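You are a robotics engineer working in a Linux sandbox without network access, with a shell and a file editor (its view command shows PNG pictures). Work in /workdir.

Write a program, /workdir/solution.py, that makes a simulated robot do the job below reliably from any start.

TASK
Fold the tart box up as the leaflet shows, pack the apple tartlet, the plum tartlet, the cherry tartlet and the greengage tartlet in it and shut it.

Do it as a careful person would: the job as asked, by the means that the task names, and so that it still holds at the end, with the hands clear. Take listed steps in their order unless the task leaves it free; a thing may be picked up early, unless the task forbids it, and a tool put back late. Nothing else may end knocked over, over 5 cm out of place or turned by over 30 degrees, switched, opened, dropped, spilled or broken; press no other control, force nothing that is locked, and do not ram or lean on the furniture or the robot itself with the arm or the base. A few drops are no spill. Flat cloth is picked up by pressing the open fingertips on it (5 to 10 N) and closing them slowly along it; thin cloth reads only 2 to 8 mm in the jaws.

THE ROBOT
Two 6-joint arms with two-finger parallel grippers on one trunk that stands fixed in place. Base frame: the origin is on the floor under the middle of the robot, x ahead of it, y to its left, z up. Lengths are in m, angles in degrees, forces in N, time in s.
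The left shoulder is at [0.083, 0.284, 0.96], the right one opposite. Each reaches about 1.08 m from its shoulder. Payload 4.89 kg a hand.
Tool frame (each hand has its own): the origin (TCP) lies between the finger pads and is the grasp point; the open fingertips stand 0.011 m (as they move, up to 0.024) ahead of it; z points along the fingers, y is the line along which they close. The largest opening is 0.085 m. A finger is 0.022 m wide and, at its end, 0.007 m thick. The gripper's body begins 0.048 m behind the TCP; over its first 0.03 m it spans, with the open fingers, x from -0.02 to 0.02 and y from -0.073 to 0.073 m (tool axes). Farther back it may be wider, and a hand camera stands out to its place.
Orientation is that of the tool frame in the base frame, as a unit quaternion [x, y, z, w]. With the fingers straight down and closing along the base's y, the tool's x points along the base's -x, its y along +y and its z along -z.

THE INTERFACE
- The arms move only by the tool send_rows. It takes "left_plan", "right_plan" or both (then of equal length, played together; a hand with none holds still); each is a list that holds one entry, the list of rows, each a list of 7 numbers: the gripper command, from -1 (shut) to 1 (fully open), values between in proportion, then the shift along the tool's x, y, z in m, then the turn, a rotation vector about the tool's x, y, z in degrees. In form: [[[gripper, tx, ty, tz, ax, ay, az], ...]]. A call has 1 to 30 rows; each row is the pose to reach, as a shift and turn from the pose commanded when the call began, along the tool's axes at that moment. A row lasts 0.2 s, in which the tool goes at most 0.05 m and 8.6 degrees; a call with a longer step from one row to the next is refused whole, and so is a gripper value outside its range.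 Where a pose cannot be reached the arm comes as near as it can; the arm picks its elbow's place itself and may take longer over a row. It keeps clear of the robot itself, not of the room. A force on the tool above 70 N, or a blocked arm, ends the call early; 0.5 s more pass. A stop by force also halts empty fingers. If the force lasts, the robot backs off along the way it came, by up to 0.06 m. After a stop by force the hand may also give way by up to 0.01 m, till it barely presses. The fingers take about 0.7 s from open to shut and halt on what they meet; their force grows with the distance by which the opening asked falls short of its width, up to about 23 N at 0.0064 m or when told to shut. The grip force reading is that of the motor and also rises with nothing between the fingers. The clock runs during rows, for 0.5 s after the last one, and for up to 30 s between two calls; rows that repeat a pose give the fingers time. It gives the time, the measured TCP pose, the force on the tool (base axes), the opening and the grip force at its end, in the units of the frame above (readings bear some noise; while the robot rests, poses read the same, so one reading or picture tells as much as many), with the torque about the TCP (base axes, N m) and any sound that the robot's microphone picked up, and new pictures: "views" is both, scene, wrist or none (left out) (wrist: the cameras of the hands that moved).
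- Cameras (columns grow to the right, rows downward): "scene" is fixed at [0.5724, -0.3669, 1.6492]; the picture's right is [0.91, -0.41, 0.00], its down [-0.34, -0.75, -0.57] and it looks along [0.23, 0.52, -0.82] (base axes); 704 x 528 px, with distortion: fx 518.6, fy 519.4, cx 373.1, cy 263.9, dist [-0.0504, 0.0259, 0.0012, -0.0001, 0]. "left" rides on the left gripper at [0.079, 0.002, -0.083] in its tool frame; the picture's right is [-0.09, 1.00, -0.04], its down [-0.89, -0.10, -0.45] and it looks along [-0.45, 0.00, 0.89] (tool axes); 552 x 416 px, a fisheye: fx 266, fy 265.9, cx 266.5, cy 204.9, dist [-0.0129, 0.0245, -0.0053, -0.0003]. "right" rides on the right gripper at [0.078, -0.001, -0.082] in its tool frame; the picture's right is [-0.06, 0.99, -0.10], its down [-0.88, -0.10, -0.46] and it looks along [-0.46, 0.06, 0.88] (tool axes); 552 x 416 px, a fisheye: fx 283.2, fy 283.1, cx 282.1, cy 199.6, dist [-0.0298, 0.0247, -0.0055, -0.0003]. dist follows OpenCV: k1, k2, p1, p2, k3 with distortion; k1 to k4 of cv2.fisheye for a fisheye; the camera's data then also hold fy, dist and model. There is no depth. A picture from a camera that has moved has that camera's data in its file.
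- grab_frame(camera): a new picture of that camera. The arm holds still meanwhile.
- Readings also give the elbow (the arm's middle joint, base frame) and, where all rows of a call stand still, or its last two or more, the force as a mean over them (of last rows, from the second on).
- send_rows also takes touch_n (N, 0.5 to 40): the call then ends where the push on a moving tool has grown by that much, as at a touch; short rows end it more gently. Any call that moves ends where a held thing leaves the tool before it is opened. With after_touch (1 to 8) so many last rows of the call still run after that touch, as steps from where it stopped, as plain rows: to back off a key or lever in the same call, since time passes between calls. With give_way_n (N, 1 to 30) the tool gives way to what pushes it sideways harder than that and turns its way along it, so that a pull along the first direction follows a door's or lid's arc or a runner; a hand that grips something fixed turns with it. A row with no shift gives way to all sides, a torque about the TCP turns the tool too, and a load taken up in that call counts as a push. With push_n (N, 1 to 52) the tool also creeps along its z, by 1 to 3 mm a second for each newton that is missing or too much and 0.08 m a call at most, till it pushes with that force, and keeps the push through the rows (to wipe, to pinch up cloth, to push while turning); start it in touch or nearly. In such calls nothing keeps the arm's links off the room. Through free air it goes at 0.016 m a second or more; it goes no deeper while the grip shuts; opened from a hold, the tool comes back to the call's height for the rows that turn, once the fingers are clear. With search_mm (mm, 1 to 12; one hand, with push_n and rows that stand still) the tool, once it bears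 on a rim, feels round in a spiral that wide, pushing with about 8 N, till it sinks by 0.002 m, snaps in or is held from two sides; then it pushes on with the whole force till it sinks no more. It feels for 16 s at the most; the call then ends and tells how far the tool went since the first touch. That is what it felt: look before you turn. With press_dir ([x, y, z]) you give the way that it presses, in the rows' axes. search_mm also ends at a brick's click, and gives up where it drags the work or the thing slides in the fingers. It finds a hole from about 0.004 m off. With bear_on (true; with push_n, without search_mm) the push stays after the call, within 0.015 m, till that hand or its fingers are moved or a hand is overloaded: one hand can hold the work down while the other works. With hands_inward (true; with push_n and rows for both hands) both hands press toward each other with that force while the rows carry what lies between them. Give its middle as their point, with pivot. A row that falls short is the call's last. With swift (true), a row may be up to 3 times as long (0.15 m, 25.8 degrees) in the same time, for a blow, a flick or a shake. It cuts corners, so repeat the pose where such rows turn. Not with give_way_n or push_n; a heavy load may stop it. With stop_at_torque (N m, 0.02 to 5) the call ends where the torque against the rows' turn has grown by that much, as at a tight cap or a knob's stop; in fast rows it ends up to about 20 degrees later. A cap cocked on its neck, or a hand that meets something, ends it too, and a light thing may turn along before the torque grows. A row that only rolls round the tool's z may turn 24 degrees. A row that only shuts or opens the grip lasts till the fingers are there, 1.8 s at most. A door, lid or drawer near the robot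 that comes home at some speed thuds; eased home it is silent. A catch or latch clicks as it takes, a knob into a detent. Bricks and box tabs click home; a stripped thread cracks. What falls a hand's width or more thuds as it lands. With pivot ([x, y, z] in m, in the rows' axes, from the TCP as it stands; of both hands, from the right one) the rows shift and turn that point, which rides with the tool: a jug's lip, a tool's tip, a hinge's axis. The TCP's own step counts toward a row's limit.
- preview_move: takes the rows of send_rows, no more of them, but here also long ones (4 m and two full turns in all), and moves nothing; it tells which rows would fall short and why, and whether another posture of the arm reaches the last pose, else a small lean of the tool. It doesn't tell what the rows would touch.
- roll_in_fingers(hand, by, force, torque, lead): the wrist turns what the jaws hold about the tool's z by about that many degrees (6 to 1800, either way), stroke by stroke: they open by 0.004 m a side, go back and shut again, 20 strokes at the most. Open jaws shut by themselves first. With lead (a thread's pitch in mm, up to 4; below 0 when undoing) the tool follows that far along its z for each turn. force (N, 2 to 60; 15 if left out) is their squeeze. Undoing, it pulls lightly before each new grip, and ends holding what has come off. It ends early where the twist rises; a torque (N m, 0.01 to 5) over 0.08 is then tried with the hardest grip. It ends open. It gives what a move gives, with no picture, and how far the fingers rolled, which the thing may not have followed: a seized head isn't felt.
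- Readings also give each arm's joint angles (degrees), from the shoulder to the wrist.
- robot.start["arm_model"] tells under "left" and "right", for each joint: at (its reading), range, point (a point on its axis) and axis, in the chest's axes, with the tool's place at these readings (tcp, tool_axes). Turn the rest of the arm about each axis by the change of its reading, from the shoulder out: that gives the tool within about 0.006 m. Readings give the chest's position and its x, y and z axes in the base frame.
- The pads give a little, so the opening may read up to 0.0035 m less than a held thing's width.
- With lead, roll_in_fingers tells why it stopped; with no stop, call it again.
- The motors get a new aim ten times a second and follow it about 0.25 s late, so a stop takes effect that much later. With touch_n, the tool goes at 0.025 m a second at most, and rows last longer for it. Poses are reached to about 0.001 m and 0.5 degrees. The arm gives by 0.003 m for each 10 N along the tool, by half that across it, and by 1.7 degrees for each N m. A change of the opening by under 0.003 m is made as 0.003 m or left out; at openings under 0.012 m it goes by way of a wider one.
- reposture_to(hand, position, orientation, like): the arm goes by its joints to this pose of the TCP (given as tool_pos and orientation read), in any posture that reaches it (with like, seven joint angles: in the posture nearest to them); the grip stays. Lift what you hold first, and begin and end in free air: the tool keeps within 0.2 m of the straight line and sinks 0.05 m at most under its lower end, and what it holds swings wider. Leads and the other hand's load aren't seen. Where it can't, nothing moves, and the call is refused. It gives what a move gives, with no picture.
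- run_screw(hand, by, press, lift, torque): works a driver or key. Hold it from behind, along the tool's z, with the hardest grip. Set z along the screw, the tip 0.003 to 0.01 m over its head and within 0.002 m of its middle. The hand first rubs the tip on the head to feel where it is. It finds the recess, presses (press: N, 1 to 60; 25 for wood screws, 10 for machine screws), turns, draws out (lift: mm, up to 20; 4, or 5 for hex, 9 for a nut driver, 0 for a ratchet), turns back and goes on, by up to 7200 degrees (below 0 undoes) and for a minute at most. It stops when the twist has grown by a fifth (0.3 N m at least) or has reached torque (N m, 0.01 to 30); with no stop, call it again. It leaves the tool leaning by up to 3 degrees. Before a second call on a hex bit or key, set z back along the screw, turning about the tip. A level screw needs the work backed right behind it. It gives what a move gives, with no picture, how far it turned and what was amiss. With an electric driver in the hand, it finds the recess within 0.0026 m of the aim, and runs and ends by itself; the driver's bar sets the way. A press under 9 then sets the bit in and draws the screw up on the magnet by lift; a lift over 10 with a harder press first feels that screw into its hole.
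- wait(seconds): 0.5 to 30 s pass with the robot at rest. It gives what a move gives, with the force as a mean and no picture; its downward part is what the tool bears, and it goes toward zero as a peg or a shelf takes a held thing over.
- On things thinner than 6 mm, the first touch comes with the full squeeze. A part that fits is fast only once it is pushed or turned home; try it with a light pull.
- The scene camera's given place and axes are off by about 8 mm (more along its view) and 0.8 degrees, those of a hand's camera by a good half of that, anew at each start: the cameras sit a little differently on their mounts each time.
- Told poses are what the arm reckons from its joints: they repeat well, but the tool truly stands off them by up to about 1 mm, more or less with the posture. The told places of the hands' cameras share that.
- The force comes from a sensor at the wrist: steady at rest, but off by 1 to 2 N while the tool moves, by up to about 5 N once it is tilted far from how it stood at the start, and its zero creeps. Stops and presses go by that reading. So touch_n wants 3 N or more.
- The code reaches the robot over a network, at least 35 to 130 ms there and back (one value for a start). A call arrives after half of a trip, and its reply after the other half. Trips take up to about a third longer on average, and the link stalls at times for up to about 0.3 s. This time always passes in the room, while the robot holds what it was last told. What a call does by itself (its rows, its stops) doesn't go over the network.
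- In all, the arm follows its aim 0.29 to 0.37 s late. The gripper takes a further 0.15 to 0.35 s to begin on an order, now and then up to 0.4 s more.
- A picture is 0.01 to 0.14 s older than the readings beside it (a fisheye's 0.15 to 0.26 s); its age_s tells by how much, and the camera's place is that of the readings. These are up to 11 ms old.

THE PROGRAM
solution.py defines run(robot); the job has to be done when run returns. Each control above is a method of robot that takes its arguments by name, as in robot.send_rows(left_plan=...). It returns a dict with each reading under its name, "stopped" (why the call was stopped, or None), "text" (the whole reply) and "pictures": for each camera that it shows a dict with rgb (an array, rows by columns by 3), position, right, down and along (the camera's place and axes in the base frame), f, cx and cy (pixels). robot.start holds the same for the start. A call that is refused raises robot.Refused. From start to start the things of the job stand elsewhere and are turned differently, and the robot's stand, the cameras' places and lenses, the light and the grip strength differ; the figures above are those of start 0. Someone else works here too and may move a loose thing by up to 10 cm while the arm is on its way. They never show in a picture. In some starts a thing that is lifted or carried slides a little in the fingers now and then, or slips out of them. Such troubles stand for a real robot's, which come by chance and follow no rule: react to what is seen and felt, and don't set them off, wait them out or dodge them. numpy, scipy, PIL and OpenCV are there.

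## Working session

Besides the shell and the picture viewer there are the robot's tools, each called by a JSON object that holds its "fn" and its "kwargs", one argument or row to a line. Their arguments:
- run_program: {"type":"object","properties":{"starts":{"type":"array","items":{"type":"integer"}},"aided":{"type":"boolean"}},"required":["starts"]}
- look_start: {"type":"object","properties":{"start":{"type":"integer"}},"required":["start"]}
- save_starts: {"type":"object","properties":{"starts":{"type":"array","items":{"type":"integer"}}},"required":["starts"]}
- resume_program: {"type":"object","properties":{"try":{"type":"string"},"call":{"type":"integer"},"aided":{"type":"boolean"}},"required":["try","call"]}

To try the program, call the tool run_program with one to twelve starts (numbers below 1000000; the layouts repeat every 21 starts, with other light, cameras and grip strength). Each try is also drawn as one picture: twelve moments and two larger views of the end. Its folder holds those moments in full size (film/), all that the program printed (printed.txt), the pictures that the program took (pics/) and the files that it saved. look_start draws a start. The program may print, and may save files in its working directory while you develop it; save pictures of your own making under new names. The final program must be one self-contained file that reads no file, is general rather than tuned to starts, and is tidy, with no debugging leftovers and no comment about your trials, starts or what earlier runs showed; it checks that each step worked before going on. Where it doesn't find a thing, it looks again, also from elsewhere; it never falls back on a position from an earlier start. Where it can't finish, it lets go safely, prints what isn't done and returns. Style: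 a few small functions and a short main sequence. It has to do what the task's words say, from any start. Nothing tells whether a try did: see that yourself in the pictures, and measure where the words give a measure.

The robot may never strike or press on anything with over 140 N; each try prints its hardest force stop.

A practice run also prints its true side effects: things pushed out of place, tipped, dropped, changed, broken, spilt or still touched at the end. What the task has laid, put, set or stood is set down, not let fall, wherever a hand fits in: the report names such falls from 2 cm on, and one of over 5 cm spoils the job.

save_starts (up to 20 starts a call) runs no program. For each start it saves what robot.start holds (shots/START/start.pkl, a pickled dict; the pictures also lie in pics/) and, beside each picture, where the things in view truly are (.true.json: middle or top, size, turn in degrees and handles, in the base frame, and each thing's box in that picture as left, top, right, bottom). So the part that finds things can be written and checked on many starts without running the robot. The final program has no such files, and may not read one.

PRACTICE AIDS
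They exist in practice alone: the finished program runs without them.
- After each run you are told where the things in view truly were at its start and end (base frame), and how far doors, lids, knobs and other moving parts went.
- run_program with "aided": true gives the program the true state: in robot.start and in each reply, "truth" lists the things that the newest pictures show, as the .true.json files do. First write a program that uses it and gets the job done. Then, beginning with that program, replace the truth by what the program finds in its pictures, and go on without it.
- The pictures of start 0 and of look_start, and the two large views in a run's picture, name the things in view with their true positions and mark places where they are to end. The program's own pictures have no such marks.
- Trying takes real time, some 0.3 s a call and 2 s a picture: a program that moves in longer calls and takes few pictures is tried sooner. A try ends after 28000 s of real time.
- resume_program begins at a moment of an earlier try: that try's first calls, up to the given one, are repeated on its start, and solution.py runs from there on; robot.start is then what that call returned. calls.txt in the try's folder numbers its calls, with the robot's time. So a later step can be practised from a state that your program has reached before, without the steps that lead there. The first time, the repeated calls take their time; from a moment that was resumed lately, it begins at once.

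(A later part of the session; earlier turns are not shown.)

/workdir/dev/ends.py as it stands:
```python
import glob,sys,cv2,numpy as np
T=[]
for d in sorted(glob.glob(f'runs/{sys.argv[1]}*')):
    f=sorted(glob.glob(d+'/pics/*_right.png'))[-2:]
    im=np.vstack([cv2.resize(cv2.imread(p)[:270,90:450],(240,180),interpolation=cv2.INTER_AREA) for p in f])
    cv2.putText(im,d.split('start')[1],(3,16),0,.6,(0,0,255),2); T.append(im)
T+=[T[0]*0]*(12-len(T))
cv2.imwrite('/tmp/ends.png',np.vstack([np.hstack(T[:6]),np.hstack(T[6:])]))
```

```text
truly, at the end (base frame, m): tart box middle [0.748, 0.077, 0.741], turned -5.0 degrees; tart box inside top [0.748, 0.078, 0.742], turned -5.0 degrees; cherry tartlet middle [0.713, 0.049, 0.753], turned -99.0 degrees; greengage tartlet middle [0.72, 0.113, 0.753], turned 119.0 degrees; tart box lid middle [0.748, 0.081, 0.789], turned to 91.8 degrees (shut 90.0, open 0.0); tart box wall top middle [0.74, -0.004, 0.792], turned to 88.9 degrees (shut 90.0, open 0.0); tart box inner wall middle [0.74, 0.0, 0.767], turned to 90.3 degrees (shut 90.0, open 0.0); tart box lid flap middle [0.741, 0.003, 0.765], turned to 88.4 degrees (shut 90.0, open 0.0); tart box right lid wing middle [0.823, 0.072, 0.769], turned to 88.8 degrees (shut 90.0, open 0.0); tart box front wall middle [0.74, -0.007, 0.767], turned to 89.4 degrees (shut 90.0, open 0.0); tart box right side middle [0.827, 0.069, 0.767], turned to 89.5 degrees (shut 90.0, open 0.0); tart box left front ear middle [0.69, 0.001, 0.767], turned to 89.6 degrees (shut 90.0, open 0.0); tart box left lid wing middle [0.673, 0.086, 0.769], turned to 88.6 degrees (shut 90.0, open 0.0); tart box left side middle [0.669, 0.084, 0.767], turned to 89.5 degrees (shut 90.0, open 0.0); tart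 box back wall middle [0.756, 0.16, 0.767], turned to 90.3 degrees (shut 90.0, open 0.0); tart box right back ear middle [0.806, 0.152, 0.767], turned to 89.8 degrees (shut 90.0, open 0.0)
truly, parts that move: tart box left side turns from 90 (shut) to 0 (open) degrees: -0 at the start, -0 to 149.8 on the way, 89.5 at the end; tart box left back ear turns from 90 (shut) to 0 (open) degrees: 0 at the start, -40.3 to 148 on the way, 89.8 at the end; tart box back wall turns from 90 (shut) to 0 (open) degrees: -0 at the start, -0.1 to 90.5 on the way, 90.3 at the end; tart box left front ear turns from 90 (shut) to 0 (open) degrees: -0 at the start, -40.4 to 146.8 on the way, 89.6 at the end; tart box left lid wing turns from 90 (shut) to 0 (open) degrees: 0 at the start, 0 to 151.1 on the way, 88.6 at the end; tart box front wall turns from 90 (shut) to 0 (open) degrees: -0 at the start, -0 to 90.6 on the way, 89.4 at the end; tart box lid turns from 90 (shut) to 0 (open) degrees: 0 at the start, -0.5 to 91.8 on the way, 91.8 at the end; tart box wall top turns from 90 (shut) to 0 (open) degrees: -0 at the start, -0 to 90.1 on the way, 88.9 at the end
The box is folded, packed and shut.

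start 118: the program ran to its end; ended at 1011 s after 377 calls; force stops 0; side effects: none; picture: runs/089_start118/film.png
truly, at the start (base frame, m): tart box middle [0.809, 0.498, 0.74], turned -176.0 degrees; apple tartlet middle [0.815, -0.041, 0.76], turned 76.0 degrees; tart box inside top [0.809, 0.497, 0.741], turned -176.0 degrees; plum tartlet middle [0.925, -0.091, 0.76], turned 19.0 degrees; cherry tartlet middle [0.875, 0.004, 0.76], turned -30.0 degrees; greengage tartlet middle [0.963, -0.029, 0.76], turned 10.0 degrees; tart box right back ear middle [0.712, 0.382, 0.74], turned to 0.0 degrees (shut 90.0, open 0.0); tart box right side middle [0.705, 0.491, 0.74], turned to -0.0 degrees (shut 90.0, open 0.0); tart box right lid wing middle [0.73, 0.275, 0.74], turned to 0.0 degrees (shut 90.0, open 0.0); tart box back wall middle [0.817, 0.389, 0.74], turned to -0.0 degrees (shut 90.0, open 0.0); tart box lid middle [0.824, 0.285, 0.74], turned to 0.0 degrees (shut 90.0, open 0.0); tart box right front ear middle [0.697, 0.601, 0.74], turned to -0.0 degrees (shut 90.0, open 0.0); tart box front wall middle [0.802, 0.608, 0.74], turned to -0.0 degrees (shut 90.0, open 0.0); tart box left back ear middle [0.921, 0.397, 0.74], turned to 0.0 degrees (shut 90.0, open 0.0); tart box left side middle [0.914, 0.506, 0.74], turned to -0.0 degrees (shut 90.0, open 0.0); tart box wall top middle [0.8, 0.637, 0.74], turned to -0.0 degrees (shut 90.0, open 0.0)
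truly, at the end (base frame, m): tart box middle [0.679, 0.179, 0.74], turned 5.0 degrees; tart box inside top [0.679, 0.181, 0.741], turned 5.0 degrees; plum tartlet middle [0.707, 0.216, 0.752], turned -23.0 degrees; cherry tartlet middle [0.65, 0.149, 0.752], turned 93.0 degrees; tart box lid middle [0.679, 0.186, 0.787], turned to 93.9 degrees (shut 90.0, open 0.0); tart box wall top middle [0.686, 0.098, 0.79], turned to 92.4 degrees (shut 90.0, open 0.0); tart box inner wall middle [0.685, 0.102, 0.765], turned to 86.8 degrees (shut 90.0, open 0.0); tart box lid flap middle [0.685, 0.106, 0.763], turned to 86.0 degrees (shut 90.0, open 0.0); tart box right lid wing middle [0.754, 0.189, 0.767], turned to 88.0 degrees (shut 90.0, open 0.0); tart box front wall middle [0.686, 0.095, 0.765], turned to 89.5 degrees (shut 90.0, open 0.0); tart box right side middle [0.758, 0.186, 0.765], turned to 89.7 degrees (shut 90.0, open 0.0); tart box left front ear middle [0.636, 0.095, 0.765], turned to 89.6 degrees (shut 90.0, open 0.0); tart box left lid wing middle [0.604, 0.177, 0.767], turned to 88.8 degrees (shut 90.0, open 0.0); tart box left side middle [0.6, 0.173, 0.765], turned to 89.6 degrees (shut 90.0, open 0.0); tart box back wall middle [0.673, 0.264, 0.765], turned to 88.4 degrees (shut 90.0, open 0.0); tart box right back ear middle [0.723, 0.264, 0.765], turned to 89.5 degrees (shut 90.0, open 0.0)
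truly, parts that move: tart box right back ear turns from 90 (shut) to 0 (open) degrees: 0 at the start, -27.9 to 146.6 on the way, 89.5 at the end; tart box right side turns from 90 (shut) to 0 (open) degrees: -0 at the start, -0 to 146.8 on the way, 89.7 at the end; tart box right lid wing turns from 90 (shut) to 0 (open) degrees: 0 at the start, 0 to 149.9 on the way, 88 at the end; tart box back wall turns from 90 (shut) to 0 (open) degrees: -0 at the start, -0.1 to 90.5 on the way, 88.4 at the end; tart box lid turns from 90 (shut) to 0 (open) degrees: 0 at the start, -0.4 to 93.9 on the way, 93.9 at the end; tart box right front ear turns from 90 (shut) to 0 (open) degrees: -0 at the start, -27.9 to 144.8 on the way, 89.6 at the end; tart box front wall turns from 90 (shut) to 0 (open) degrees: -0 at the start, -0 to 90.5 on the way, 89.5 at the end; tart box left back ear turns from 90 (shut) to 0 (open) degrees: 0 at the start, -42.1 to 147.3 on the way, 89.5 at the end
The box is folded, packed and shut.

start 119: the program ran to its end; ended at 894 s after 321 calls; force stops 0; side effects: none; picture: runs/089_start119/film.png
truly, at the start (base frame, m): tart box middle [0.768, 0.201, 0.734], turned -34.0 degrees; apple tartlet middle [0.653, -0.445, 0.755], turned -121.0 degrees; tart box inside top [0.769, 0.203, 0.736], turned -34.0 degrees; plum tartlet middle [0.707, -0.376, 0.755], turned -127.0 degrees; cherry tartlet middle [0.777, -0.382, 0.755], turned -75.0 degrees; greengage tartlet middle [0.772, -0.489, 0.755], turned -157.0 degrees; pastry board middle [0.738, -0.417, 0.739], turned -107.0 degrees; tart box left front ear middle [0.62, 0.17, 0.734], turned to -0.0 degrees (shut 90.0, open 0.0); tart box inner wall middle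 [0.674, 0.064, 0.734], turned to 0.0 degrees (shut 90.0, open 0.0); tart box wall top middle [0.69, 0.087, 0.734], turned to -0.0 degrees (shut 90.0, open 0.0); tart box front wall middle [0.706, 0.111, 0.734], turned to -0.0 degrees (shut 90.0, open 0.0); tart box left side middle [0.682, 0.261, 0.734], turned to -0.0 degrees (shut 90.0, open 0.0); tart box right front ear middle [0.792, 0.052, 0.734], turned to -0.0 degrees (shut 90.0, open 0.0); tart box right side middle [0.855, 0.142, 0.734], turned to -0.0 degrees (shut 90.0, open 0.0); tart box left back ear middle [0.744, 0.351, 0.734], turned to 0.0 degrees (shut 90.0, open 0.0); tart box back wall middle [0.83, 0.292, 0.734], turned to -0.0 degrees (shut 90.0, open 0.0)
truly, at the end (base frame, m): tart box middle [0.72, 0.101, 0.734], turned -5.0 degrees; tart box lid middle [0.721, 0.108, 0.785], turned to 92.8 degrees (shut 90.0, open 0.0); tart box wall top middle [0.713, 0.021, 0.785], turned to 92.5 degrees (shut 90.0, open 0.0); tart box lid flap middle [0.713, 0.029, 0.764], turned to 86.9 degrees (shut 90.0, open 0.0); tart box right lid wing middle [0.795, 0.098, 0.765], turned to 88.0 degrees (shut 90.0, open 0.0); tart box inner wall middle [0.713, 0.024, 0.76], turned to 86.7 degrees (shut 90.0, open 0.0); tart box front wall middle [0.712, 0.017, 0.76], turned to 89.5 degrees (shut 90.0, open 0.0); tart box right side middle [0.799, 0.094, 0.76], turned to 89.7 degrees (shut 90.0, open 0.0); tart box left lid wing middle [0.646, 0.112, 0.765], turned to 89.5 degrees (shut 90.0, open 0.0); tart box left front ear middle [0.663, 0.025, 0.76], turned to 89.6 degrees (shut 90.0, open 0.0); tart box left side middle [0.642, 0.109, 0.76], turned to 89.7 degrees (shut 90.0, open 0.0); tart box right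 back ear middle [0.778, 0.177, 0.76], turned to 89.4 degrees (shut 90.0, open 0.0); tart box back wall middle [0.728, 0.186, 0.76], turned to 87.5 degrees (shut 90.0, open 0.0); tart box left back ear middle [0.678, 0.187, 0.76], turned to 89.4 degrees (shut 90.0, open 0.0); leaflet middle [1.149, 0.07, 0.866], turned -84.0 degrees
truly, parts that move: tart box left front ear turns from 90 (shut) to 0 (open) degrees: -0 at the start, -41.8 to 147.3 on the way, 89.6 at the end; tart box inner wall turns from 90 (shut) to 0 (open) degrees: 0 at the start, 0 to 127.3 on the way, 86.7 at the end; tart box wall top turns from 90 (shut) to 0 (open) degrees: -0 at the start, -0 to 94 on the way, 92.5 at the end; tart box front wall turns from 90 (shut) to 0 (open) degrees: -0 at the start, -0 to 90.6 on the way, 89.5 at the end; tart box left side turns from 90 (shut) to 0 (open) degrees: -0 at the start, -0 to 150.1 on the way, 89.7 at the end; tart box right front ear turns from 90 (shut) to 0 (open) degrees: -0 at the start, -27.9 to 145.6 on the way, 89.6 at the end; tart box right side turns from 90 (shut) to 0 (open) degrees: -0 at the start, -0 to 146.7 on the way, 89.7 at the end; tart box left back ear turns from 90 (shut) to 0 (open) degrees: 0 at the start, -41.8 to 147.6 on the way, 89.4 at the end
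The box is folded, packed and shut.

start 120: the program ran to its end; ended at 936 s after 353 calls; force stops 0; side effects: none; picture: runs/089_start120/film.png
truly, at the start (base frame, m): tart box middle [0.755, 0.265, 0.749], turned -18.0 degrees; apple tartlet middle [0.757, -0.187, 0.77], turned 18.0 degrees; tart box inside top [0.755, 0.267, 0.751], turned -18.0 degrees; plum tartlet middle [0.839, -0.228, 0.77], turned 91.0 degrees; cherry tartlet middle [0.809, -0.106, 0.77], turned 94.0 degrees; greengage tartlet middle [0.888, -0.121, 0.77], turned -79.0 degrees; tart box left front ear middle [0.621, 0.193, 0.749], turned to -0.0 degrees (shut 90.0, open 0.0); tart box left side middle [0.655, 0.298, 0.749], turned to -0.0 degrees (shut 90.0, open 0.0); tart box front wall middle [0.72, 0.161, 0.749], turned to -0.0 degrees (shut 90.0, open 0.0); tart box wall top middle [0.711, 0.133, 0.749], turned to -0.0 degrees (shut 90.0, open 0.0); tart box inner wall middle [0.703, 0.106, 0.749], turned to 0.0 degrees (shut 90.0, open 0.0); tart box left back ear middle [0.689, 0.401, 0.749], turned to 0.0 degrees (shut 90.0, open 0.0); pastry board middle [0.823, -0.157, 0.754], turned 146.0 degrees; tart box back wall middle [0.789, 0.369, 0.749], turned to -0.0 degrees (shut 90.0, open 0.0); tart box right front ear middle [0.82, 0.128, 0.749], turned to -0.0 degrees (shut 90.0, open 0.0); tart box right side middle [0.854, 0.232, 0.749], turned to -0.0 degrees (shut 90.0, open 0.0)
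truly, at the end (base frame, m): tart box middle [0.719, 0.147, 0.749], turned 6.0 degrees; tart box inside top [0.719, 0.149, 0.751], turned 6.0 degrees; tart box lid middle [0.718, 0.152, 0.797], turned to 92.5 degrees (shut 90.0, open 0.0); tart box wall top middle [0.727, 0.066, 0.8], turned to 90.8 degrees (shut 90.0, open 0.0); tart box inner wall middle [0.727, 0.07, 0.775], turned to 88.4 degrees (shut 90.0, open 0.0); tart box right lid wing middle [0.793, 0.157, 0.777], turned to 89.1 degrees (shut 90.0, open 0.0); tart box lid flap middle [0.726, 0.074, 0.773], turned to 87.7 degrees (shut 90.0, open 0.0); tart box front wall middle [0.728, 0.063, 0.775], turned to 89.4 degrees (shut 90.0, open 0.0); tart box right side middle [0.798, 0.155, 0.775], turned to 89.5 degrees (shut 90.0, open 0.0); tart box left front ear middle [0.678, 0.061, 0.775], turned to 89.6 degrees (shut 90.0, open 0.0); tart box left lid wing middle [0.644, 0.142, 0.777], turned to 89.4 degrees (shut 90.0, open 0.0); tart box left side middle [0.64, 0.139, 0.775], turned to 89.5 degrees (shut 90.0, open 0.0); tart box back wall middle [0.71, 0.231, 0.775], turned to 89.9 degrees (shut 90.0, open 0.0); tart box right back ear middle [0.761, 0.233, 0.775], turned to 89.6 degrees (shut 90.0, open 0.0); tart box left back ear middle [0.66, 0.222, 0.775], turned to 89.6 degrees (shut 90.0, open 0.0); pastry board middle [0.823, -0.157, 0.754], turned 146.0 degrees
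truly, parts that move: tart box left front ear turns from 90 (shut) to 0 (open) degrees: -0 at the start, -38.9 to 145.5 on the way, 89.6 at the end; tart box left side turns from 90 (shut) to 0 (open) degrees: -0 at the start, -0 to 149.4 on the way, 89.5 at the end; tart box front wall turns from 90 (shut) to 0 (open) degrees: -0 at the start, -0 to 90.5 on the way, 89.4 at the end; tart box wall top turns from 90 (shut) to 0 (open) degrees: -0 at the start, -0 to 92 on the way, 90.8 at the end; tart box inner wall turns from 90 (shut) to 0 (open) degrees: 0 at the start, 0 to 130.5 on the way, 88.4 at the end; tart box left back ear turns from 90 (shut) to 0 (open) degrees: 0 at the start, -38.9 to 148.2 on the way, 89.6 at the end; tart box back wall turns from 90 (shut) to 0 (open) degrees: -0 at the start, -0.1 to 90.5 on the way, 89.9 at the end; tart box right front ear turns from 90 (shut) to 0 (open) degrees: -0 at the start, -27.9 to 145.2 on the way, 89.6 at the end
The box is folded, packed and shut.

start 121: the program ran to its end; ended at 1050 s after 408 calls; force stops 0; side effects: none; picture: runs/089_start121/film.png
truly, at the start (base frame, m): tart box middle [0.772, 0.359, 0.739], turned 46.0 degrees; apple tartlet middle [0.942, -0.089, 0.759], turned 175.0 degrees; tart box inside top [0.771, 0.36, 0.741], turned 46.0 degrees; plum tartlet middle [1.015, -0.03, 0.759], turned 84.0 degrees; cherry tartlet middle [0.952, 0.048, 0.759], turned 83.0 degrees; greengage tartlet middle [0.892, -0.023, 0.759], turned 96.0 degrees; tart box left back ear middle [0.621, 0.359, 0.739], turned to 0.0 degrees (shut 90.0, open 0.0); tart box left side middle [0.699, 0.283, 0.739], turned to 0.0 degrees (shut 90.0, open 0.0); tart box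 back wall middle [0.693, 0.435, 0.739], turned to -0.0 degrees (shut 90.0, open 0.0); tart box left lid wing middle [0.55, 0.442, 0.739], turned to 0.0 degrees (shut 90.0, open 0.0); tart box lid middle [0.617, 0.507, 0.739], turned to -0.0 degrees (shut 90.0, open 0.0); tart box left front ear middle [0.779, 0.207, 0.739], turned to -0.0 degrees (shut 90.0, open 0.0); tart box right back ear middle [0.766, 0.51, 0.739], turned to 0.0 degrees (shut 90.0, open 0.0); tart box front wall middle [0.851, 0.283, 0.739], turned to -0.0 degrees (shut 90.0, open 0.0); tart box right side middle [0.844, 0.434, 0.739], turned to -0.0 degrees (shut 90.0, open 0.0); tart box right lid wing middle [0.68, 0.578, 0.739], turned to 0.0 degrees (shut 90.0, open 0.0)
truly, at the end (base frame, m): tart box middle [0.735, 0.148, 0.739], turned 5.0 degrees; tart box inside top [0.735, 0.15, 0.741], turned 5.0 degrees; tart box lid middle [0.734, 0.156, 0.787], turned to 94.7 degrees (shut 90.0, open 0.0); tart box wall top middle [0.742, 0.068, 0.79], turned to 92.5 degrees (shut 90.0, open 0.0); tart box inner wall middle [0.742, 0.072, 0.765], turned to 86.7 degrees (shut 90.0, open 0.0); tart box lid flap middle [0.742, 0.076, 0.763], turned to 85.0 degrees (shut 90.0, open 0.0); tart box right lid wing middle [0.809, 0.16, 0.767], turned to 88.0 degrees (shut 90.0, open 0.0); tart box front wall middle [0.743, 0.065, 0.765], turned to 89.5 degrees (shut 90.0, open 0.0); tart box right side middle [0.813, 0.156, 0.765], turned to 89.7 degrees (shut 90.0, open 0.0); tart box left front ear middle [0.693, 0.063, 0.765], turned to 89.6 degrees (shut 90.0, open 0.0); tart box left lid wing middle [0.66, 0.146, 0.767], turned to 88.5 degrees (shut 90.0, open 0.0); tart box left side middle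 [0.656, 0.141, 0.765], turned to 90.0 degrees (shut 90.0, open 0.0); tart box back wall middle [0.727, 0.233, 0.765], turned to 87.7 degrees (shut 90.0, open 0.0); tart box right back ear middle [0.777, 0.234, 0.765], turned to 89.5 degrees (shut 90.0, open 0.0); tart box left back ear middle [0.677, 0.224, 0.765], turned to 89.5 degrees (shut 90.0, open 0.0); pastry board middle [0.955, -0.005, 0.744], turned 42.0 degrees
truly, parts that move: tart box left back ear turns from 90 (shut) to 0 (open) degrees: 0 at the start, -40.1 to 145.6 on the way, 89.5 at the end; tart box left side turns from 90 (shut) to 0 (open) degrees: 0 at the start, -0.4 to 149.7 on the way, 90 at the end; tart box back wall turns from 90 (shut) to 0 (open) degrees: -0 at the start, -0.1 to 90.5 on the way, 87.7 at the end; tart box left lid wing turns from 90 (shut) to 0 (open) degrees: 0 at the start, 0 to 150.9 on the way, 88.5 at the end; tart box lid turns from 90 (shut) to 0 (open) degrees: -0 at the start, -0.4 to 94.7 on the way, 94.7 at the end; tart box left front ear turns from 90 (shut) to 0 (open) degrees: -0 at the start, -40.1 to 143.9 on the way, 89.6 at the end; tart box right back ear turns from 90 (shut) to 0 (open) degrees: 0 at the start, -27.5 to 148.4 on the way, 89.5 at the end; tart box front wall turns from 90 (shut) to 0 (open) degrees: -0 at the start, -0 to 90.6 on the way, 89.5 at the end
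The box is folded, packed and shut.

start 122: the program ran to its end; ended at 873 s after 337 calls; force stops 0; side effects: none; picture: runs/089_start122/film.png
truly, at the start (base frame, m): tart box middle [0.697, 0.223, 0.737], turned -8.0 degrees; apple tartlet middle [0.815, -0.226, 0.759], turned 31.0 degrees; tart box inside top [0.698, 0.225, 0.738], turned -8.0 degrees; plum tartlet middle [0.898, -0.132, 0.759], turned 92.0 degrees; cherry tartlet middle [0.825, -0.062, 0.759], turned 115.0 degrees; greengage tartlet middle [0.745, -0.176, 0.759], turned 64.0 degrees; tart box left front ear middle [0.578, 0.129, 0.737], turned to -0.0 degrees (shut 90.0, open 0.0); tart box left side middle [0.594, 0.238, 0.737], turned to -0.0 degrees (shut 90.0, open 0.0); tart box front wall middle [0.682, 0.115, 0.737], turned to -0.0 degrees (shut 90.0, open 0.0); tart box wall top middle [0.678, 0.086, 0.737], turned to -0.0 degrees (shut 90.0, open 0.0); tart box inner wall middle [0.674, 0.058, 0.737], turned to 0.0 degrees (shut 90.0, open 0.0); tart box left back ear middle [0.609, 0.346, 0.737], turned to 0.0 degrees (shut 90.0, open 0.0); tart box back wall middle [0.713, 0.332, 0.737], turned to -0.0 degrees (shut 90.0, open 0.0); tart box right front ear middle [0.785, 0.1, 0.737], turned to -0.0 degrees (shut 90.0, open 0.0); tart box right side middle [0.801, 0.209, 0.737], turned to -0.0 degrees (shut 90.0, open 0.0); tart box right back ear middle [0.816, 0.317, 0.737], turned to 0.0 degrees (shut 90.0, open 0.0)
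truly, at the end (base frame, m): tart box middle [0.715, 0.125, 0.737], turned 3.0 degrees; tart box inside top [0.715, 0.126, 0.738], turned 3.0 degrees; tart box lid middle [0.714, 0.132, 0.785], turned to 94.7 degrees (shut 90.0, open 0.0); tart box wall top middle [0.72, 0.044, 0.788], turned to 92.4 degrees (shut 90.0, open 0.0); tart box inner wall middle [0.72, 0.048, 0.762], turned to 86.8 degrees (shut 90.0, open 0.0); tart box lid flap middle [0.719, 0.052, 0.76], turned to 85.0 degrees (shut 90.0, open 0.0); tart box front wall middle [0.72, 0.041, 0.763], turned to 89.5 degrees (shut 90.0, open 0.0); tart box right lid wing middle [0.789, 0.134, 0.765], turned to 88.5 degrees (shut 90.0, open 0.0); tart box right side middle [0.794, 0.13, 0.763], turned to 89.7 degrees (shut 90.0, open 0.0); tart box left front ear middle [0.67, 0.041, 0.763], turned to 89.6 degrees (shut 90.0, open 0.0); tart box left lid wing middle [0.64, 0.125, 0.765], turned to 89.4 degrees (shut 90.0, open 0.0); tart box left side middle [0.636, 0.12, 0.763], turned to 89.7 degrees (shut 90.0, open 0.0); tart box right back ear middle [0.76, 0.209, 0.763], turned to 89.5 degrees (shut 90.0, open 0.0); tart box back wall middle [0.71, 0.21, 0.763], turned to 87.7 degrees (shut 90.0, open 0.0); tart box left back ear middle [0.659, 0.203, 0.763], turned to 89.5 degrees (shut 90.0, open 0.0); pastry board middle [0.811, -0.158, 0.742], turned 134.0 degrees
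truly, parts that move: tart box left front ear turns from 90 (shut) to 0 (open) degrees: -0 at the start, -41.7 to 146.1 on the way, 89.6 at the end; tart box left side turns from 90 (shut) to 0 (open) degrees: -0 at the start, -0 to 150.1 on the way, 89.7 at the end; tart box front wall turns from 90 (shut) to 0 (open) degrees: -0 at the start, -0 to 90.6 on the way, 89.5 at the end; tart box wall top turns from 90 (shut) to 0 (open) degrees: -0 at the start, -0 to 93.9 on the way, 92.4 at the end; tart box inner wall turns from 90 (shut) to 0 (open) degrees: 0 at the start, 0 to 126.5 on the way, 86.8 at the end; tart box left back ear turns from 90 (shut) to 0 (open) degrees: 0 at the start, -41.6 to 147.6 on the way, 89.5 at the end; tart box back wall turns from 90 (shut) to 0 (open) degrees: -0 at the start, -0.1 to 90.5 on the way, 87.7 at the end; tart box right front ear turns from 90 (shut) to 0 (open) degrees: -0 at the start, -27.9 to 144.3 on the way, 89.6 at the end
The box is folded, packed and shut.

start 123: the program ran to its end; ended at 903 s after 372 calls; force stops 0; side effects: none; picture: runs/089_start123/film.png
truly, at the start (base frame, m): tart box middle [0.752, 0.286, 0.748], turned 42.0 degrees; apple tartlet middle [0.822, 0.003, 0.768], turned -9.0 degrees; tart box inside top [0.75, 0.287, 0.749], turned 42.0 degrees; plum tartlet middle [0.804, -0.1, 0.768], turned 17.0 degrees; cherry tartlet middle [0.872, -0.044, 0.768], turned 166.0 degrees; greengage tartlet middle [0.735, -0.055, 0.768], turned 50.0 degrees; tart box lid middle [0.608, 0.445, 0.748], turned to -0.0 degrees (shut 90.0, open 0.0); tart box left lid wing middle [0.536, 0.384, 0.748], turned to 0.0 degrees (shut 90.0, open 0.0); tart box back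 wall middle [0.678, 0.367, 0.748], turned to -0.0 degrees (shut 90.0, open 0.0); tart box left back ear middle [0.601, 0.297, 0.748], turned to 0.0 degrees (shut 90.0, open 0.0); tart box right lid wing middle [0.676, 0.51, 0.748], turned to 0.0 degrees (shut 90.0, open 0.0); tart box lid flap middle [0.542, 0.519, 0.748], turned to 0.0 degrees (shut 90.0, open 0.0); tart box right back ear middle [0.756, 0.437, 0.748], turned to 0.0 degrees (shut 90.0, open 0.0); tart box left side middle [0.674, 0.216, 0.748], turned to -0.0 degrees (shut 90.0, open 0.0); tart box right side middle [0.829, 0.356, 0.748], turned to -0.0 degrees (shut 90.0, open 0.0); pastry board middle [0.822, -0.057, 0.752], turned 128.0 degrees
truly, at the end (base frame, m): tart box middle [0.701, 0.169, 0.748], turned 5.0 degrees; tart box inside top [0.701, 0.171, 0.749], turned 5.0 degrees; tart box lid middle [0.7, 0.176, 0.795], turned to 94.7 degrees (shut 90.0, open 0.0); tart box wall top middle [0.708, 0.088, 0.798], turned to 92.5 degrees (shut 90.0, open 0.0); tart box inner wall middle [0.708, 0.092, 0.773], turned to 86.7 degrees (shut 90.0, open 0.0); tart box right lid wing middle [0.776, 0.18, 0.775], turned to 88.0 degrees (shut 90.0, open 0.0); tart box lid flap middle [0.707, 0.097, 0.771], turned to 85.0 degrees (shut 90.0, open 0.0); tart box front wall middle [0.708, 0.085, 0.773], turned to 89.5 degrees (shut 90.0, open 0.0); tart box right front ear middle [0.758, 0.093, 0.773], turned to 89.6 degrees (shut 90.0, open 0.0); tart box right side middle [0.78, 0.176, 0.773], turned to 89.7 degrees (shut 90.0, open 0.0); tart box left front ear middle [0.658, 0.084, 0.773], turned to 89.6 degrees (shut 90.0, open 0.0); tart box left lid wing middle [0.626, 0.167, 0.775], turned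 to 89.5 degrees (shut 90.0, open 0.0); tart box left side middle [0.622, 0.162, 0.773], turned to 89.8 degrees (shut 90.0, open 0.0); tart box right back ear middle [0.745, 0.254, 0.773], turned to 89.5 degrees (shut 90.0, open 0.0); tart box back wall middle [0.694, 0.254, 0.773], turned to 87.7 degrees (shut 90.0, open 0.0); tart box left back ear middle [0.644, 0.245, 0.773], turned to 89.5 degrees (shut 90.0, open 0.0)
truly, parts that move: tart box lid turns from 90 (shut) to 0 (open) degrees: -0 at the start, -1 to 94.7 on the way, 94.7 at the end; tart box left lid wing turns from 90 (shut) to 0 (open) degrees: 0 at the start, 0 to 152.8 on the way, 89.5 at the end; tart box back wall turns from 90 (shut) to 0 (open) degrees: -0 at the start, -0.1 to 90.5 on the way, 87.7 at the end; tart box left back ear turns from 90 (shut) to 0 (open) degrees: 0 at the start, -41.6 to 145 on the way, 89.5 at the end; tart box right lid wing turns from 90 (shut) to 0 (open) degrees: 0 at the start, 0 to 147.1 on the way, 88 at the end; tart box lid flap turns from 90 (shut) to 0 (open) degrees: 0 at the start, 0 to 117.1 on the way, 85 at the end; tart box right back ear turns from 90 (shut) to 0 (open) degrees: 0 at the start, -27.9 to 149.1 on the way, 89.5 at the end; tart box left side turns from 90 (shut) to 0 (open) degrees: -0 at the start, -0.1 to 150 on the way, 89.8 at the end
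The box is folded, packed and shut.
```

```bash
cd /workdir && diff solution.py /tmp/final_089.py && echo same && python dev/ends.py 089 && ls runs | tail -15 && ls runs/089_start116 runs/089_start116/pics | head -120
```

```text
same
086_start112
087_start112
088_start112
089_start112
089_start113
089_start114
089_start115
089_start116
089_start117
089_start118
089_start119
089_start120
089_start121
089_start122
089_start123
runs/089_start116:
calls.txt
film
film.png
pics
printed.txt
solution.py

runs/089_start116/pics:
000_left.json
000_left.png
000_right.json
000_right.png
000_scene.json
000_scene.png
001_left.json
001_left.png
002_left.json
002_left.png
003_right.json
003_right.png
005_right.json
005_right.png
012_left.json
012_left.png
021_left.json
021_left.png
030_left.json
030_left.png
039_left.json
039_left.png
047_left.json
047_left.png
048_left.json
048_left.png
049_right.json
049_right.png
051_right.json
051_right.png
057_left.json
057_left.png
086_left.json
086_left.png
099_left.json
099_left.png
102_left.json
102_left.png
120_right.json
120_right.png
121_right.json
121_right.png
169_right.json
169_right.png
177_right.json
177_right.png
199_left.json
199_left.png
248_right.json
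248_right.png
249_right.json
249_right.png
250_right.json
250_right.png
287_right.json
287_right.png
288_right.json
288_right.png
289_right.json
289_right.png
323_right.json
323_right.png
324_right.json
324_right.png
325_right.json
325_right.png
358_right.json
358_right.png
360_right.json
360_right.png
361_right.json
361_right.png
393_right.json
393_right.png
394_right.json
394_right.png
395_right.json
395_right.png
396_right.json
396_right.png
432_right.json
432_right.png
433_right.json
433_right.png
435_right.json
435_right.png
471_right.json
471_right.png
472_right.json
472_right.png
489_right.json
489_right.png
```

```bash
cd /workdir && cat src/h_pack.py
```

```text
# ---------------------------------------------------------------- the tartlets

RADIUS, HEIGHT = 29, 20
JAWS_OPEN, JAWS_LOOSE = 70, 62
DEEPEST_SQUEEZE = 7
SLIDE = 12  # how far a tartlet can slide down in the jaws and still hang there
SLOTS = np.array([(x, y, CARD + HEIGHT) for x in (-31, 31) for y in (34, -28)])


def around(centre, span):
    return grid((-span, span), (-span, span), 0, 1) + centre


def off_box(box, points):
    return (np.abs(box.local(points)[..., :2] - [0, 100]) > [98, 200]).any(-1)


def standing(board, view, top):
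    """Moves a top along the line of sight, to the height that goes with what the tartlet stands on."""
    sight = top - view.camera()[0]
    return top + sight * (board.origin[2] + on_board(board, top, 12) * BOARD_TOP + HEIGHT - top[2]) / sight[2]


def loose_tartlets(bench, count):
    """Looks for the tartlets outside the tray: over the board, and then round about."""
    hand, box, tops = bench.right, bench.box, []
    for spot in (bench.board.origin, (bench.board.origin + box.origin) / 2, box.world([120, -60, 0])):
        view = hand.look(hand.viewpoint(np.r_[spot, 180, 0, 0], 320))
        if spot is bench.board.origin:
            bench.board = find_board([view], box.origin[2], spot, lambda cells: off_box(box, cells))
        for top in find_tartlets(view, around(spot + 30 * UP, 210)):
            top = standing(bench.board, view, top)
            if off_box(box, top) and all(np.linalg.norm(top - other) > 40 for other in tops):
                tops.append(top)
        if len(tops) >= count:
            break
    return tops[:count]


def choose_grip(bench, top, others, leans, width):
    """The grip on a tartlet's rim that is in reach and keeps clear of the others and of the tray's walls.

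    The hand leans only about the line on which the jaws close, away from its camera."""
    camera, lean = (values.ravel() for values in np.meshgrid(np.arange(0, 360, 3), leans))
    away = -heading(camera).T
    poses = np.c_[top[:2] - 7 * sin(lean)[:, None] * away, top[2] - 6 - 7 * cos(lean), camera, lean[:, None] * away]
    bearing, spare_reach = bench.right.posture(poses)

    def clearance(spots, height, half_breadth, half_span):
        spots = (spots[:, None] - poses[:, :2] @ [1, 1j]) / (away @ [1, 1j]) - height * sin(lean) / cos(lean)
        return np.maximum(np.abs(spots.real) - half_breadth, np.abs(spots.imag) - half_span).min(0, initial=99)

    rims = np.add.outer(np.reshape(others, (-1, 3)) @ [1, 1j, 0], RADIUS * 1j ** np.arange(0, 4, 0.1)).ravel()
    margins = np.array([2 * clearance(rims, 6, (11 + 6 * sin(lean)) / cos(lean), width / 2 + 7),
                        2 * clearance(bench.box.world(WALLS[0]) @ [1, 1j, 0], 43, 14, width / 2 + 24),
                        4 * spare_reach, 2 * (178 - np.abs((camera - bearing) % 360 - 180))])
    best = (shortfall(margins) + lean + np.abs(camera - 180) / 200).argmin()
    NOTE("grip", poses[best], margins[:, best])
    return poses[best]


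def grip_force(hand):
    """A mean, since the reading flickers on soft things."""
    readings = [hand.read("gripper_force")]
    for _ in range(2):
        hand.wait(0.5)
        readings.append(hand.read("gripper_force"))
    return np.mean(readings)


def feels_something(hand):
    return any(grip_force(hand) > 0.3 for _ in range(2))


def squeeze(hand, narrowest):
    """Closes the jaws bit by bit till they hold lightly; returns whether they found anything."""
    forces = []
    for width in np.arange(narrowest, min(hand.width - 2, JAWS_LOOSE), 3)[::-1]:
        hand.move(width=width, dwell=4)
        forces.append(grip_force(hand))
        NOTE("squeeze", width, round(forces[-1], 2))
        if sum(forces[-2:]) > (1.1 if width < narrowest + 4 else 2.5):
            return True
    return feels_something(hand)


def holds(hand):
    """Whether the tartlet is still in the jaws; a grip that has slackened is made good."""
    return feels_something(hand) or squeeze(hand, hand.width - 3)


def release(hand, width):
    hand.move(width=width, dwell=3)
    hand.move(shifted(hand.pose, -25 * hand.axes[:, 2]), step=8)
    hand.move(raised(hand.pose, 70))


def take(bench, top, others):
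    """Grips a tartlet after a last look at it; returns the hand's lean, or None if it holds nothing."""
    hand = bench.right
    grip = choose_grip(bench, top, others, range(12, 47, 2) if off_box(bench.box, top) else [12], JAWS_OPEN)
    view = hand.look(raised(grip, 80), raised(grip, 36), width=JAWS_OPEN)
    seen = find_tartlets(view, around(top, 50))
    if seen and np.linalg.norm(seen[0] - top) < 10:
        middle, diameter = fit_rim(view, seen[0])
        NOTE("rim", middle - seen[0], diameter)
        grip = shifted(grip, middle - top)
        hand.move(raised(grip, 20), step=10)
        if hand.move(grip, step=2.5, touch_n=4) and squeeze(hand, diameter - DEEPEST_SQUEEZE):
            return np.linalg.norm(grip[4:])
    release(hand, JAWS_OPEN)
    return None


def carry(bench, grip, others):
    """Carries the tartlet to above this grip, no higher than the walls and tartlets on the way require."""
    hand = bench.right
    track = np.linspace(hand.feasible(hand.pose), hand.feasible(grip), 25)
    things = np.vstack([bench.box.world(WALLS[0]) + SLIDE * UP, *others])
    near = np.linalg.norm(track[:, None, :2] - things[:, :2], axis=-1) < 68
    track[:, 2] = (near * things[:, 2]).max(1, initial=bench.box.origin[2] + BOARD_TOP) + 20
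    track[:, 4:] = -np.linalg.norm(grip[4:]) * heading(track[:, 3]).T
    hand.move(*track, step=20)


def put(bench, lean, top, others):
    """Sets the tartlet down with its top here or, if something is in the way, back where it stood."""
    hand = bench.right
    for grip in (choose_grip(bench, top, others, [lean], JAWS_LOOSE), hand.pose):
        hand.move(raised(hand.pose, 8), step=4, dwell=2)
        if holds(hand):
            carry(bench, grip, others)
        NOTE("carried", hand, bench.box, "right")
        if not holds(hand):
            break
        hand.move(raised(grip, -0.5), step=2.7, touch_n=4)
        NOTE("set", hand, bench.box)
        if hand.pose[2] < grip[2] + SLIDE + 4:
            break
    release(hand, JAWS_LOOSE)


def nearer_spot(bench, others):
    """The free spot on the board that is nearest to the right arm."""
    spots = bench.board.world(grid((-50, 51), (-70, 71), BOARD_TOP + HEIGHT, 5)).reshape(-1, 3)
    crowding = sum(np.maximum(80 - np.linalg.norm(spots - other, axis=1), 0) for other in others)
    return spots[(np.linalg.norm(spots - bench.right.shoulder, axis=1) + 5 * crowding).argmin()]


def pack(bench):
    """Sets the tartlets in the tray's corners; one that is too far off is first brought nearer."""
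    for _ in range(16):
        view = find_tray(bench)
        slots = bench.box.world(SLOTS)
        inside = find_tartlets(view, bench.box.world(grid((-74, 75), (-70, 76), CARD + HEIGHT, 1)))
        astray = [top for top in inside if np.linalg.norm(slots - top, axis=1).min() > 7]
        if len(inside) == len(slots) and not astray:
            bench.all_upright = all(shows_fruit(view, top) for top in inside)
            return
        loose = [] if astray else loose_tartlets(bench, len(slots) - len(inside))
        if not astray + loose:
            raise Trouble("a tartlet is not to be seen")
        top = min(astray + loose, key=lambda top: np.linalg.norm(top - bench.right.shoulder))
        others = [other for other in inside + loose if other is not top]
        lean = take(bench, top, others)
        if lean:
            slot = max(slots, key=lambda slot: min([50] + [np.linalg.norm(slot - other) for other in others]))
            put(bench, lean, slot if lean < 19 else nearer_spot(bench, others), others)
    raise Trouble("the tartlets could not all be set in the box")
```

View /tmp/ends.png

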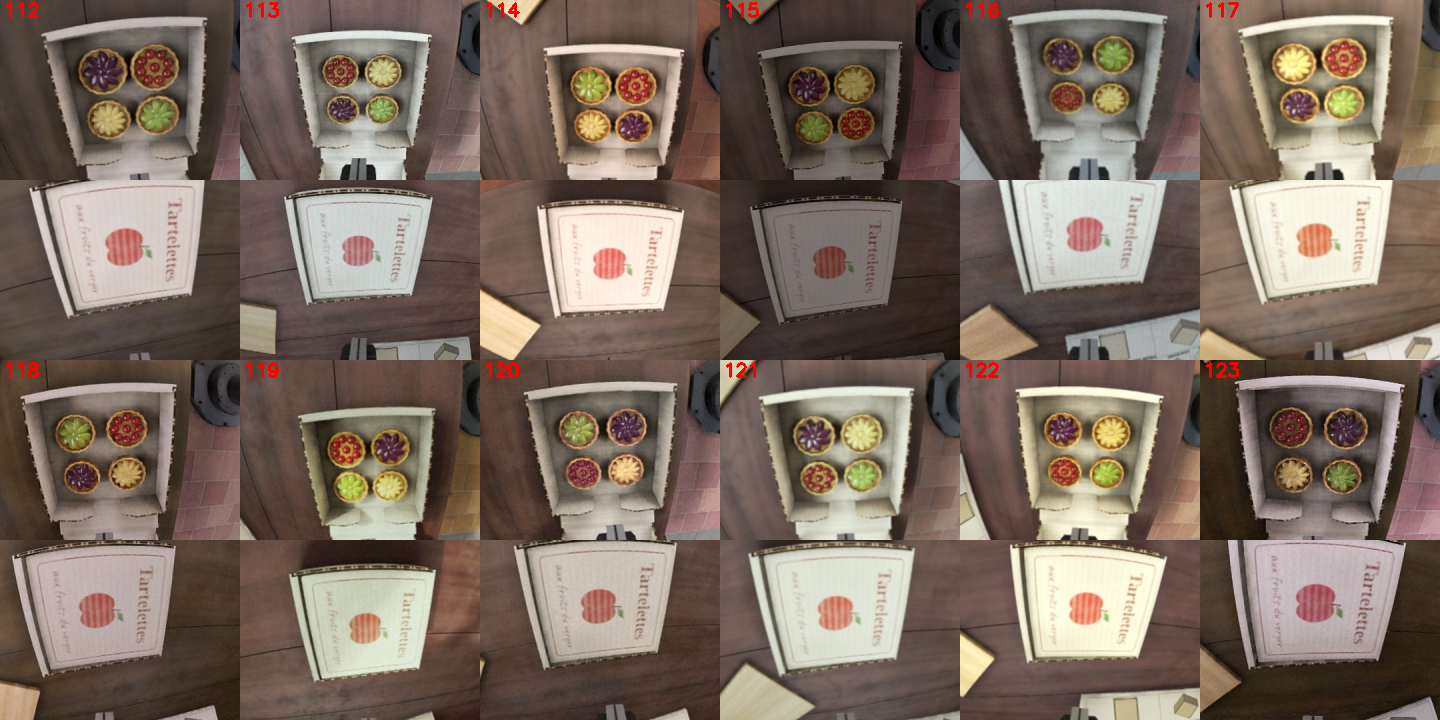

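```bash
cd /workdir && cat runs/089_start116/printed.txt && sed -n 215,445p runs/089_start116/calls.txt | cut -c1-150
```

```text
The box is folded, packed and shut.
215 665.2 s send_rows
216 666.3 s wait
217 667.4 s wait
218 669.2 s send_rows
219 670.3 s wait
220 671.4 s wait
221 673.2 s send_rows
222 674.3 s wait
223 675.4 s wait
224 677.2 s send_rows
225 678.3 s wait
226 679.4 s wait
227 681.1 s send_rows
228 682.3 s wait
229 683.4 s wait
230 685.1 s send_rows
231 686.2 s wait
232 687.4 s wait
233 689.5 s send_rows
234 690.8 s wait
235 691.9 s wait
236 693.5 s send_rows
237 694.5 s wait
238 695.7 s wait
239 702.4 s send_rows
240 703.8 s send_rows
241 704.9 s wait
242 706.0 s wait
243 712.4 s send_rows
244 714.0 s send_rows
245 715.5 s send_rows
246 716.7 s send_rows
247 722.1 s send_rows
248 726.9 s send_rows
249 737.4 s send_rows
250 739.2 s send_rows
251 741.6 s send_rows
252 743.4 s send_rows
253 744.5 s wait
254 745.6 s wait
255 747.4 s send_rows
256 748.5 s wait
257 749.5 s wait
258 751.3 s send_rows
259 752.4 s wait
260 753.5 s wait
261 755.3 s send_rows
262 756.4 s wait
263 757.5 s wait
264 759.3 s send_rows
265 760.4 s wait
266 761.5 s wait
267 763.7 s send_rows
268 764.8 s wait
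269 765.9 s wait
270 767.5 s send_rows
271 768.6 s wait
272 769.7 s wait
273 776.5 s send_rows
274 781.2 s send_rows
275 782.3 s wait
276 783.4 s wait
277 789.8 s send_rows
278 791.4 s send_rows
279 793.0 s send_rows
280 794.1 s send_rows
281 797.1 s send_rows
282 801.9 s send_rows
283 812.9 s send_rows
284 814.7 s send_rows
285 817.1 s send_rows
286 818.9 s send_rows
287 820.0 s wait
288 821.1 s wait
289 822.9 s send_rows
290 824.0 s wait
291 825.1 s wait
292 826.9 s send_rows
293 828.0 s wait
294 829.0 s wait
295 830.8 s send_rows
296 831.9 s wait
297 833.0 s wait
298 834.8 s send_rows
299 835.9 s wait
300 837.0 s wait
301 838.8 s send_rows
302 840.3 s send_rows
303 841.5 s wait
304 842.5 s wait
305 844.1 s send_rows
306 845.2 s wait
307 846.3 s wait
308 852.1 s send_rows
309 853.2 s wait
310 854.3 s wait
311 856.1 s send_rows
312 857.7 s send_rows
313 859.2 s send_rows
314 860.4 s send_rows
315 866.6 s send_rows
316 871.4 s send_rows
317 880.3 s send_rows
318 882.0 s send_rows
319 884.4 s send_rows
320 886.2 s send_rows
321 887.3 s wait
322 888.4 s wait
323 890.2 s send_rows
324 891.3 s wait
325 892.4 s wait
326 894.2 s send_rows
327 895.3 s wait
328 896.4 s wait
329 898.1 s send_rows
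330 899.2 s wait
331 900.4 s wait
332 902.1 s send_rows
333 903.2 s wait
334 904.3 s wait
335 906.1 s send_rows
336 907.2 s wait
337 908.3 s wait
338 909.9 s send_rows
339 911.0 s wait
340 912.1 s wait
341 918.3 s send_rows
342 919.4 s wait
343 920.5 s wait
344 926.8 s send_rows
345 928.4 s send_rows
346 930.0 s send_rows
347 931.2 s send_rows
348 938.0 s send_rows
349 940.0 s send_rows
350 944.7 s send_rows
351 956.2 s send_rows
352 958.0 s send_rows
353 960.4 s send_rows
354 962.2 s send_rows
355 963.3 s wait
356 964.4 s wait
357 966.2 s send_rows
358 967.3 s wait
359 968.4 s wait
360 970.1 s send_rows
361 971.2 s wait
362 972.4 s wait
363 974.1 s send_rows
364 975.2 s wait
365 976.3 s wait
366 978.1 s send_rows
367 979.2 s wait
368 980.3 s wait
369 982.0 s send_rows
370 983.6 s send_rows
371 984.7 s wait
372 985.8 s wait
373 987.9 s send_rows
374 989.0 s wait
375 990.1 s wait
376 991.7 s send_rows
377 992.8 s wait
378 993.9 s wait
379 999.7 s send_rows
380 1000.8 s wait
381 1001.9 s wait
382 1003.7 s send_rows
383 1005.2 s send_rows
384 1006.8 s send_rows
385 1008.0 s send_rows
386 1014.2 s send_rows
387 1018.9 s send_rows
388 1027.5 s send_rows
389 1029.4 s send_rows
390 1031.8 s send_rows
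391 1033.5 s send_rows
392 1034.6 s wait
393 1035.7 s wait
394 1037.5 s send_rows
395 1038.6 s wait
396 1039.7 s wait
397 1041.5 s send_rows
398 1042.6 s wait
399 1043.7 s wait
400 1045.5 s send_rows
401 1046.6 s wait
402 1047.7 s wait
403 1049.4 s send_rows
404 1050.5 s wait
405 1051.6 s wait
406 1053.4 s send_rows
407 1054.5 s wait
408 1055.6 s wait
409 1057.8 s send_rows
410 1058.9 s wait
411 1060.0 s wait
412 1061.6 s send_rows
413 1062.7 s wait
414 1063.8 s wait
415 1070.5 s send_rows
416 1075.3 s send_rows
417 1076.4 s wait
418 1077.5 s wait
419 1083.9 s send_rows
420 1085.5 s send_rows
421 1087.1 s send_rows
422 1088.2 s send_rows
423 1091.2 s send_rows
424 1093.4 s send_rows
425 1097.3 s send_rows
426 1102.1 s send_rows
427 1103.5 s send_rows
428 1119.6 s send_rows
429 1121.3 s send_rows
430 1124.5 s send_rows
431 1125.9 s send_rows
432 1129.3 s send_rows
433 1130.4 s send_rows
434 1133.0 s send_rows
435 1134.4 s send_rows
436 1155.0 s wait
437 1157.0 s send_rows
438 1159.5 s send_rows
439 1161.1 s send_rows
440 1163.7 s send_rows
```

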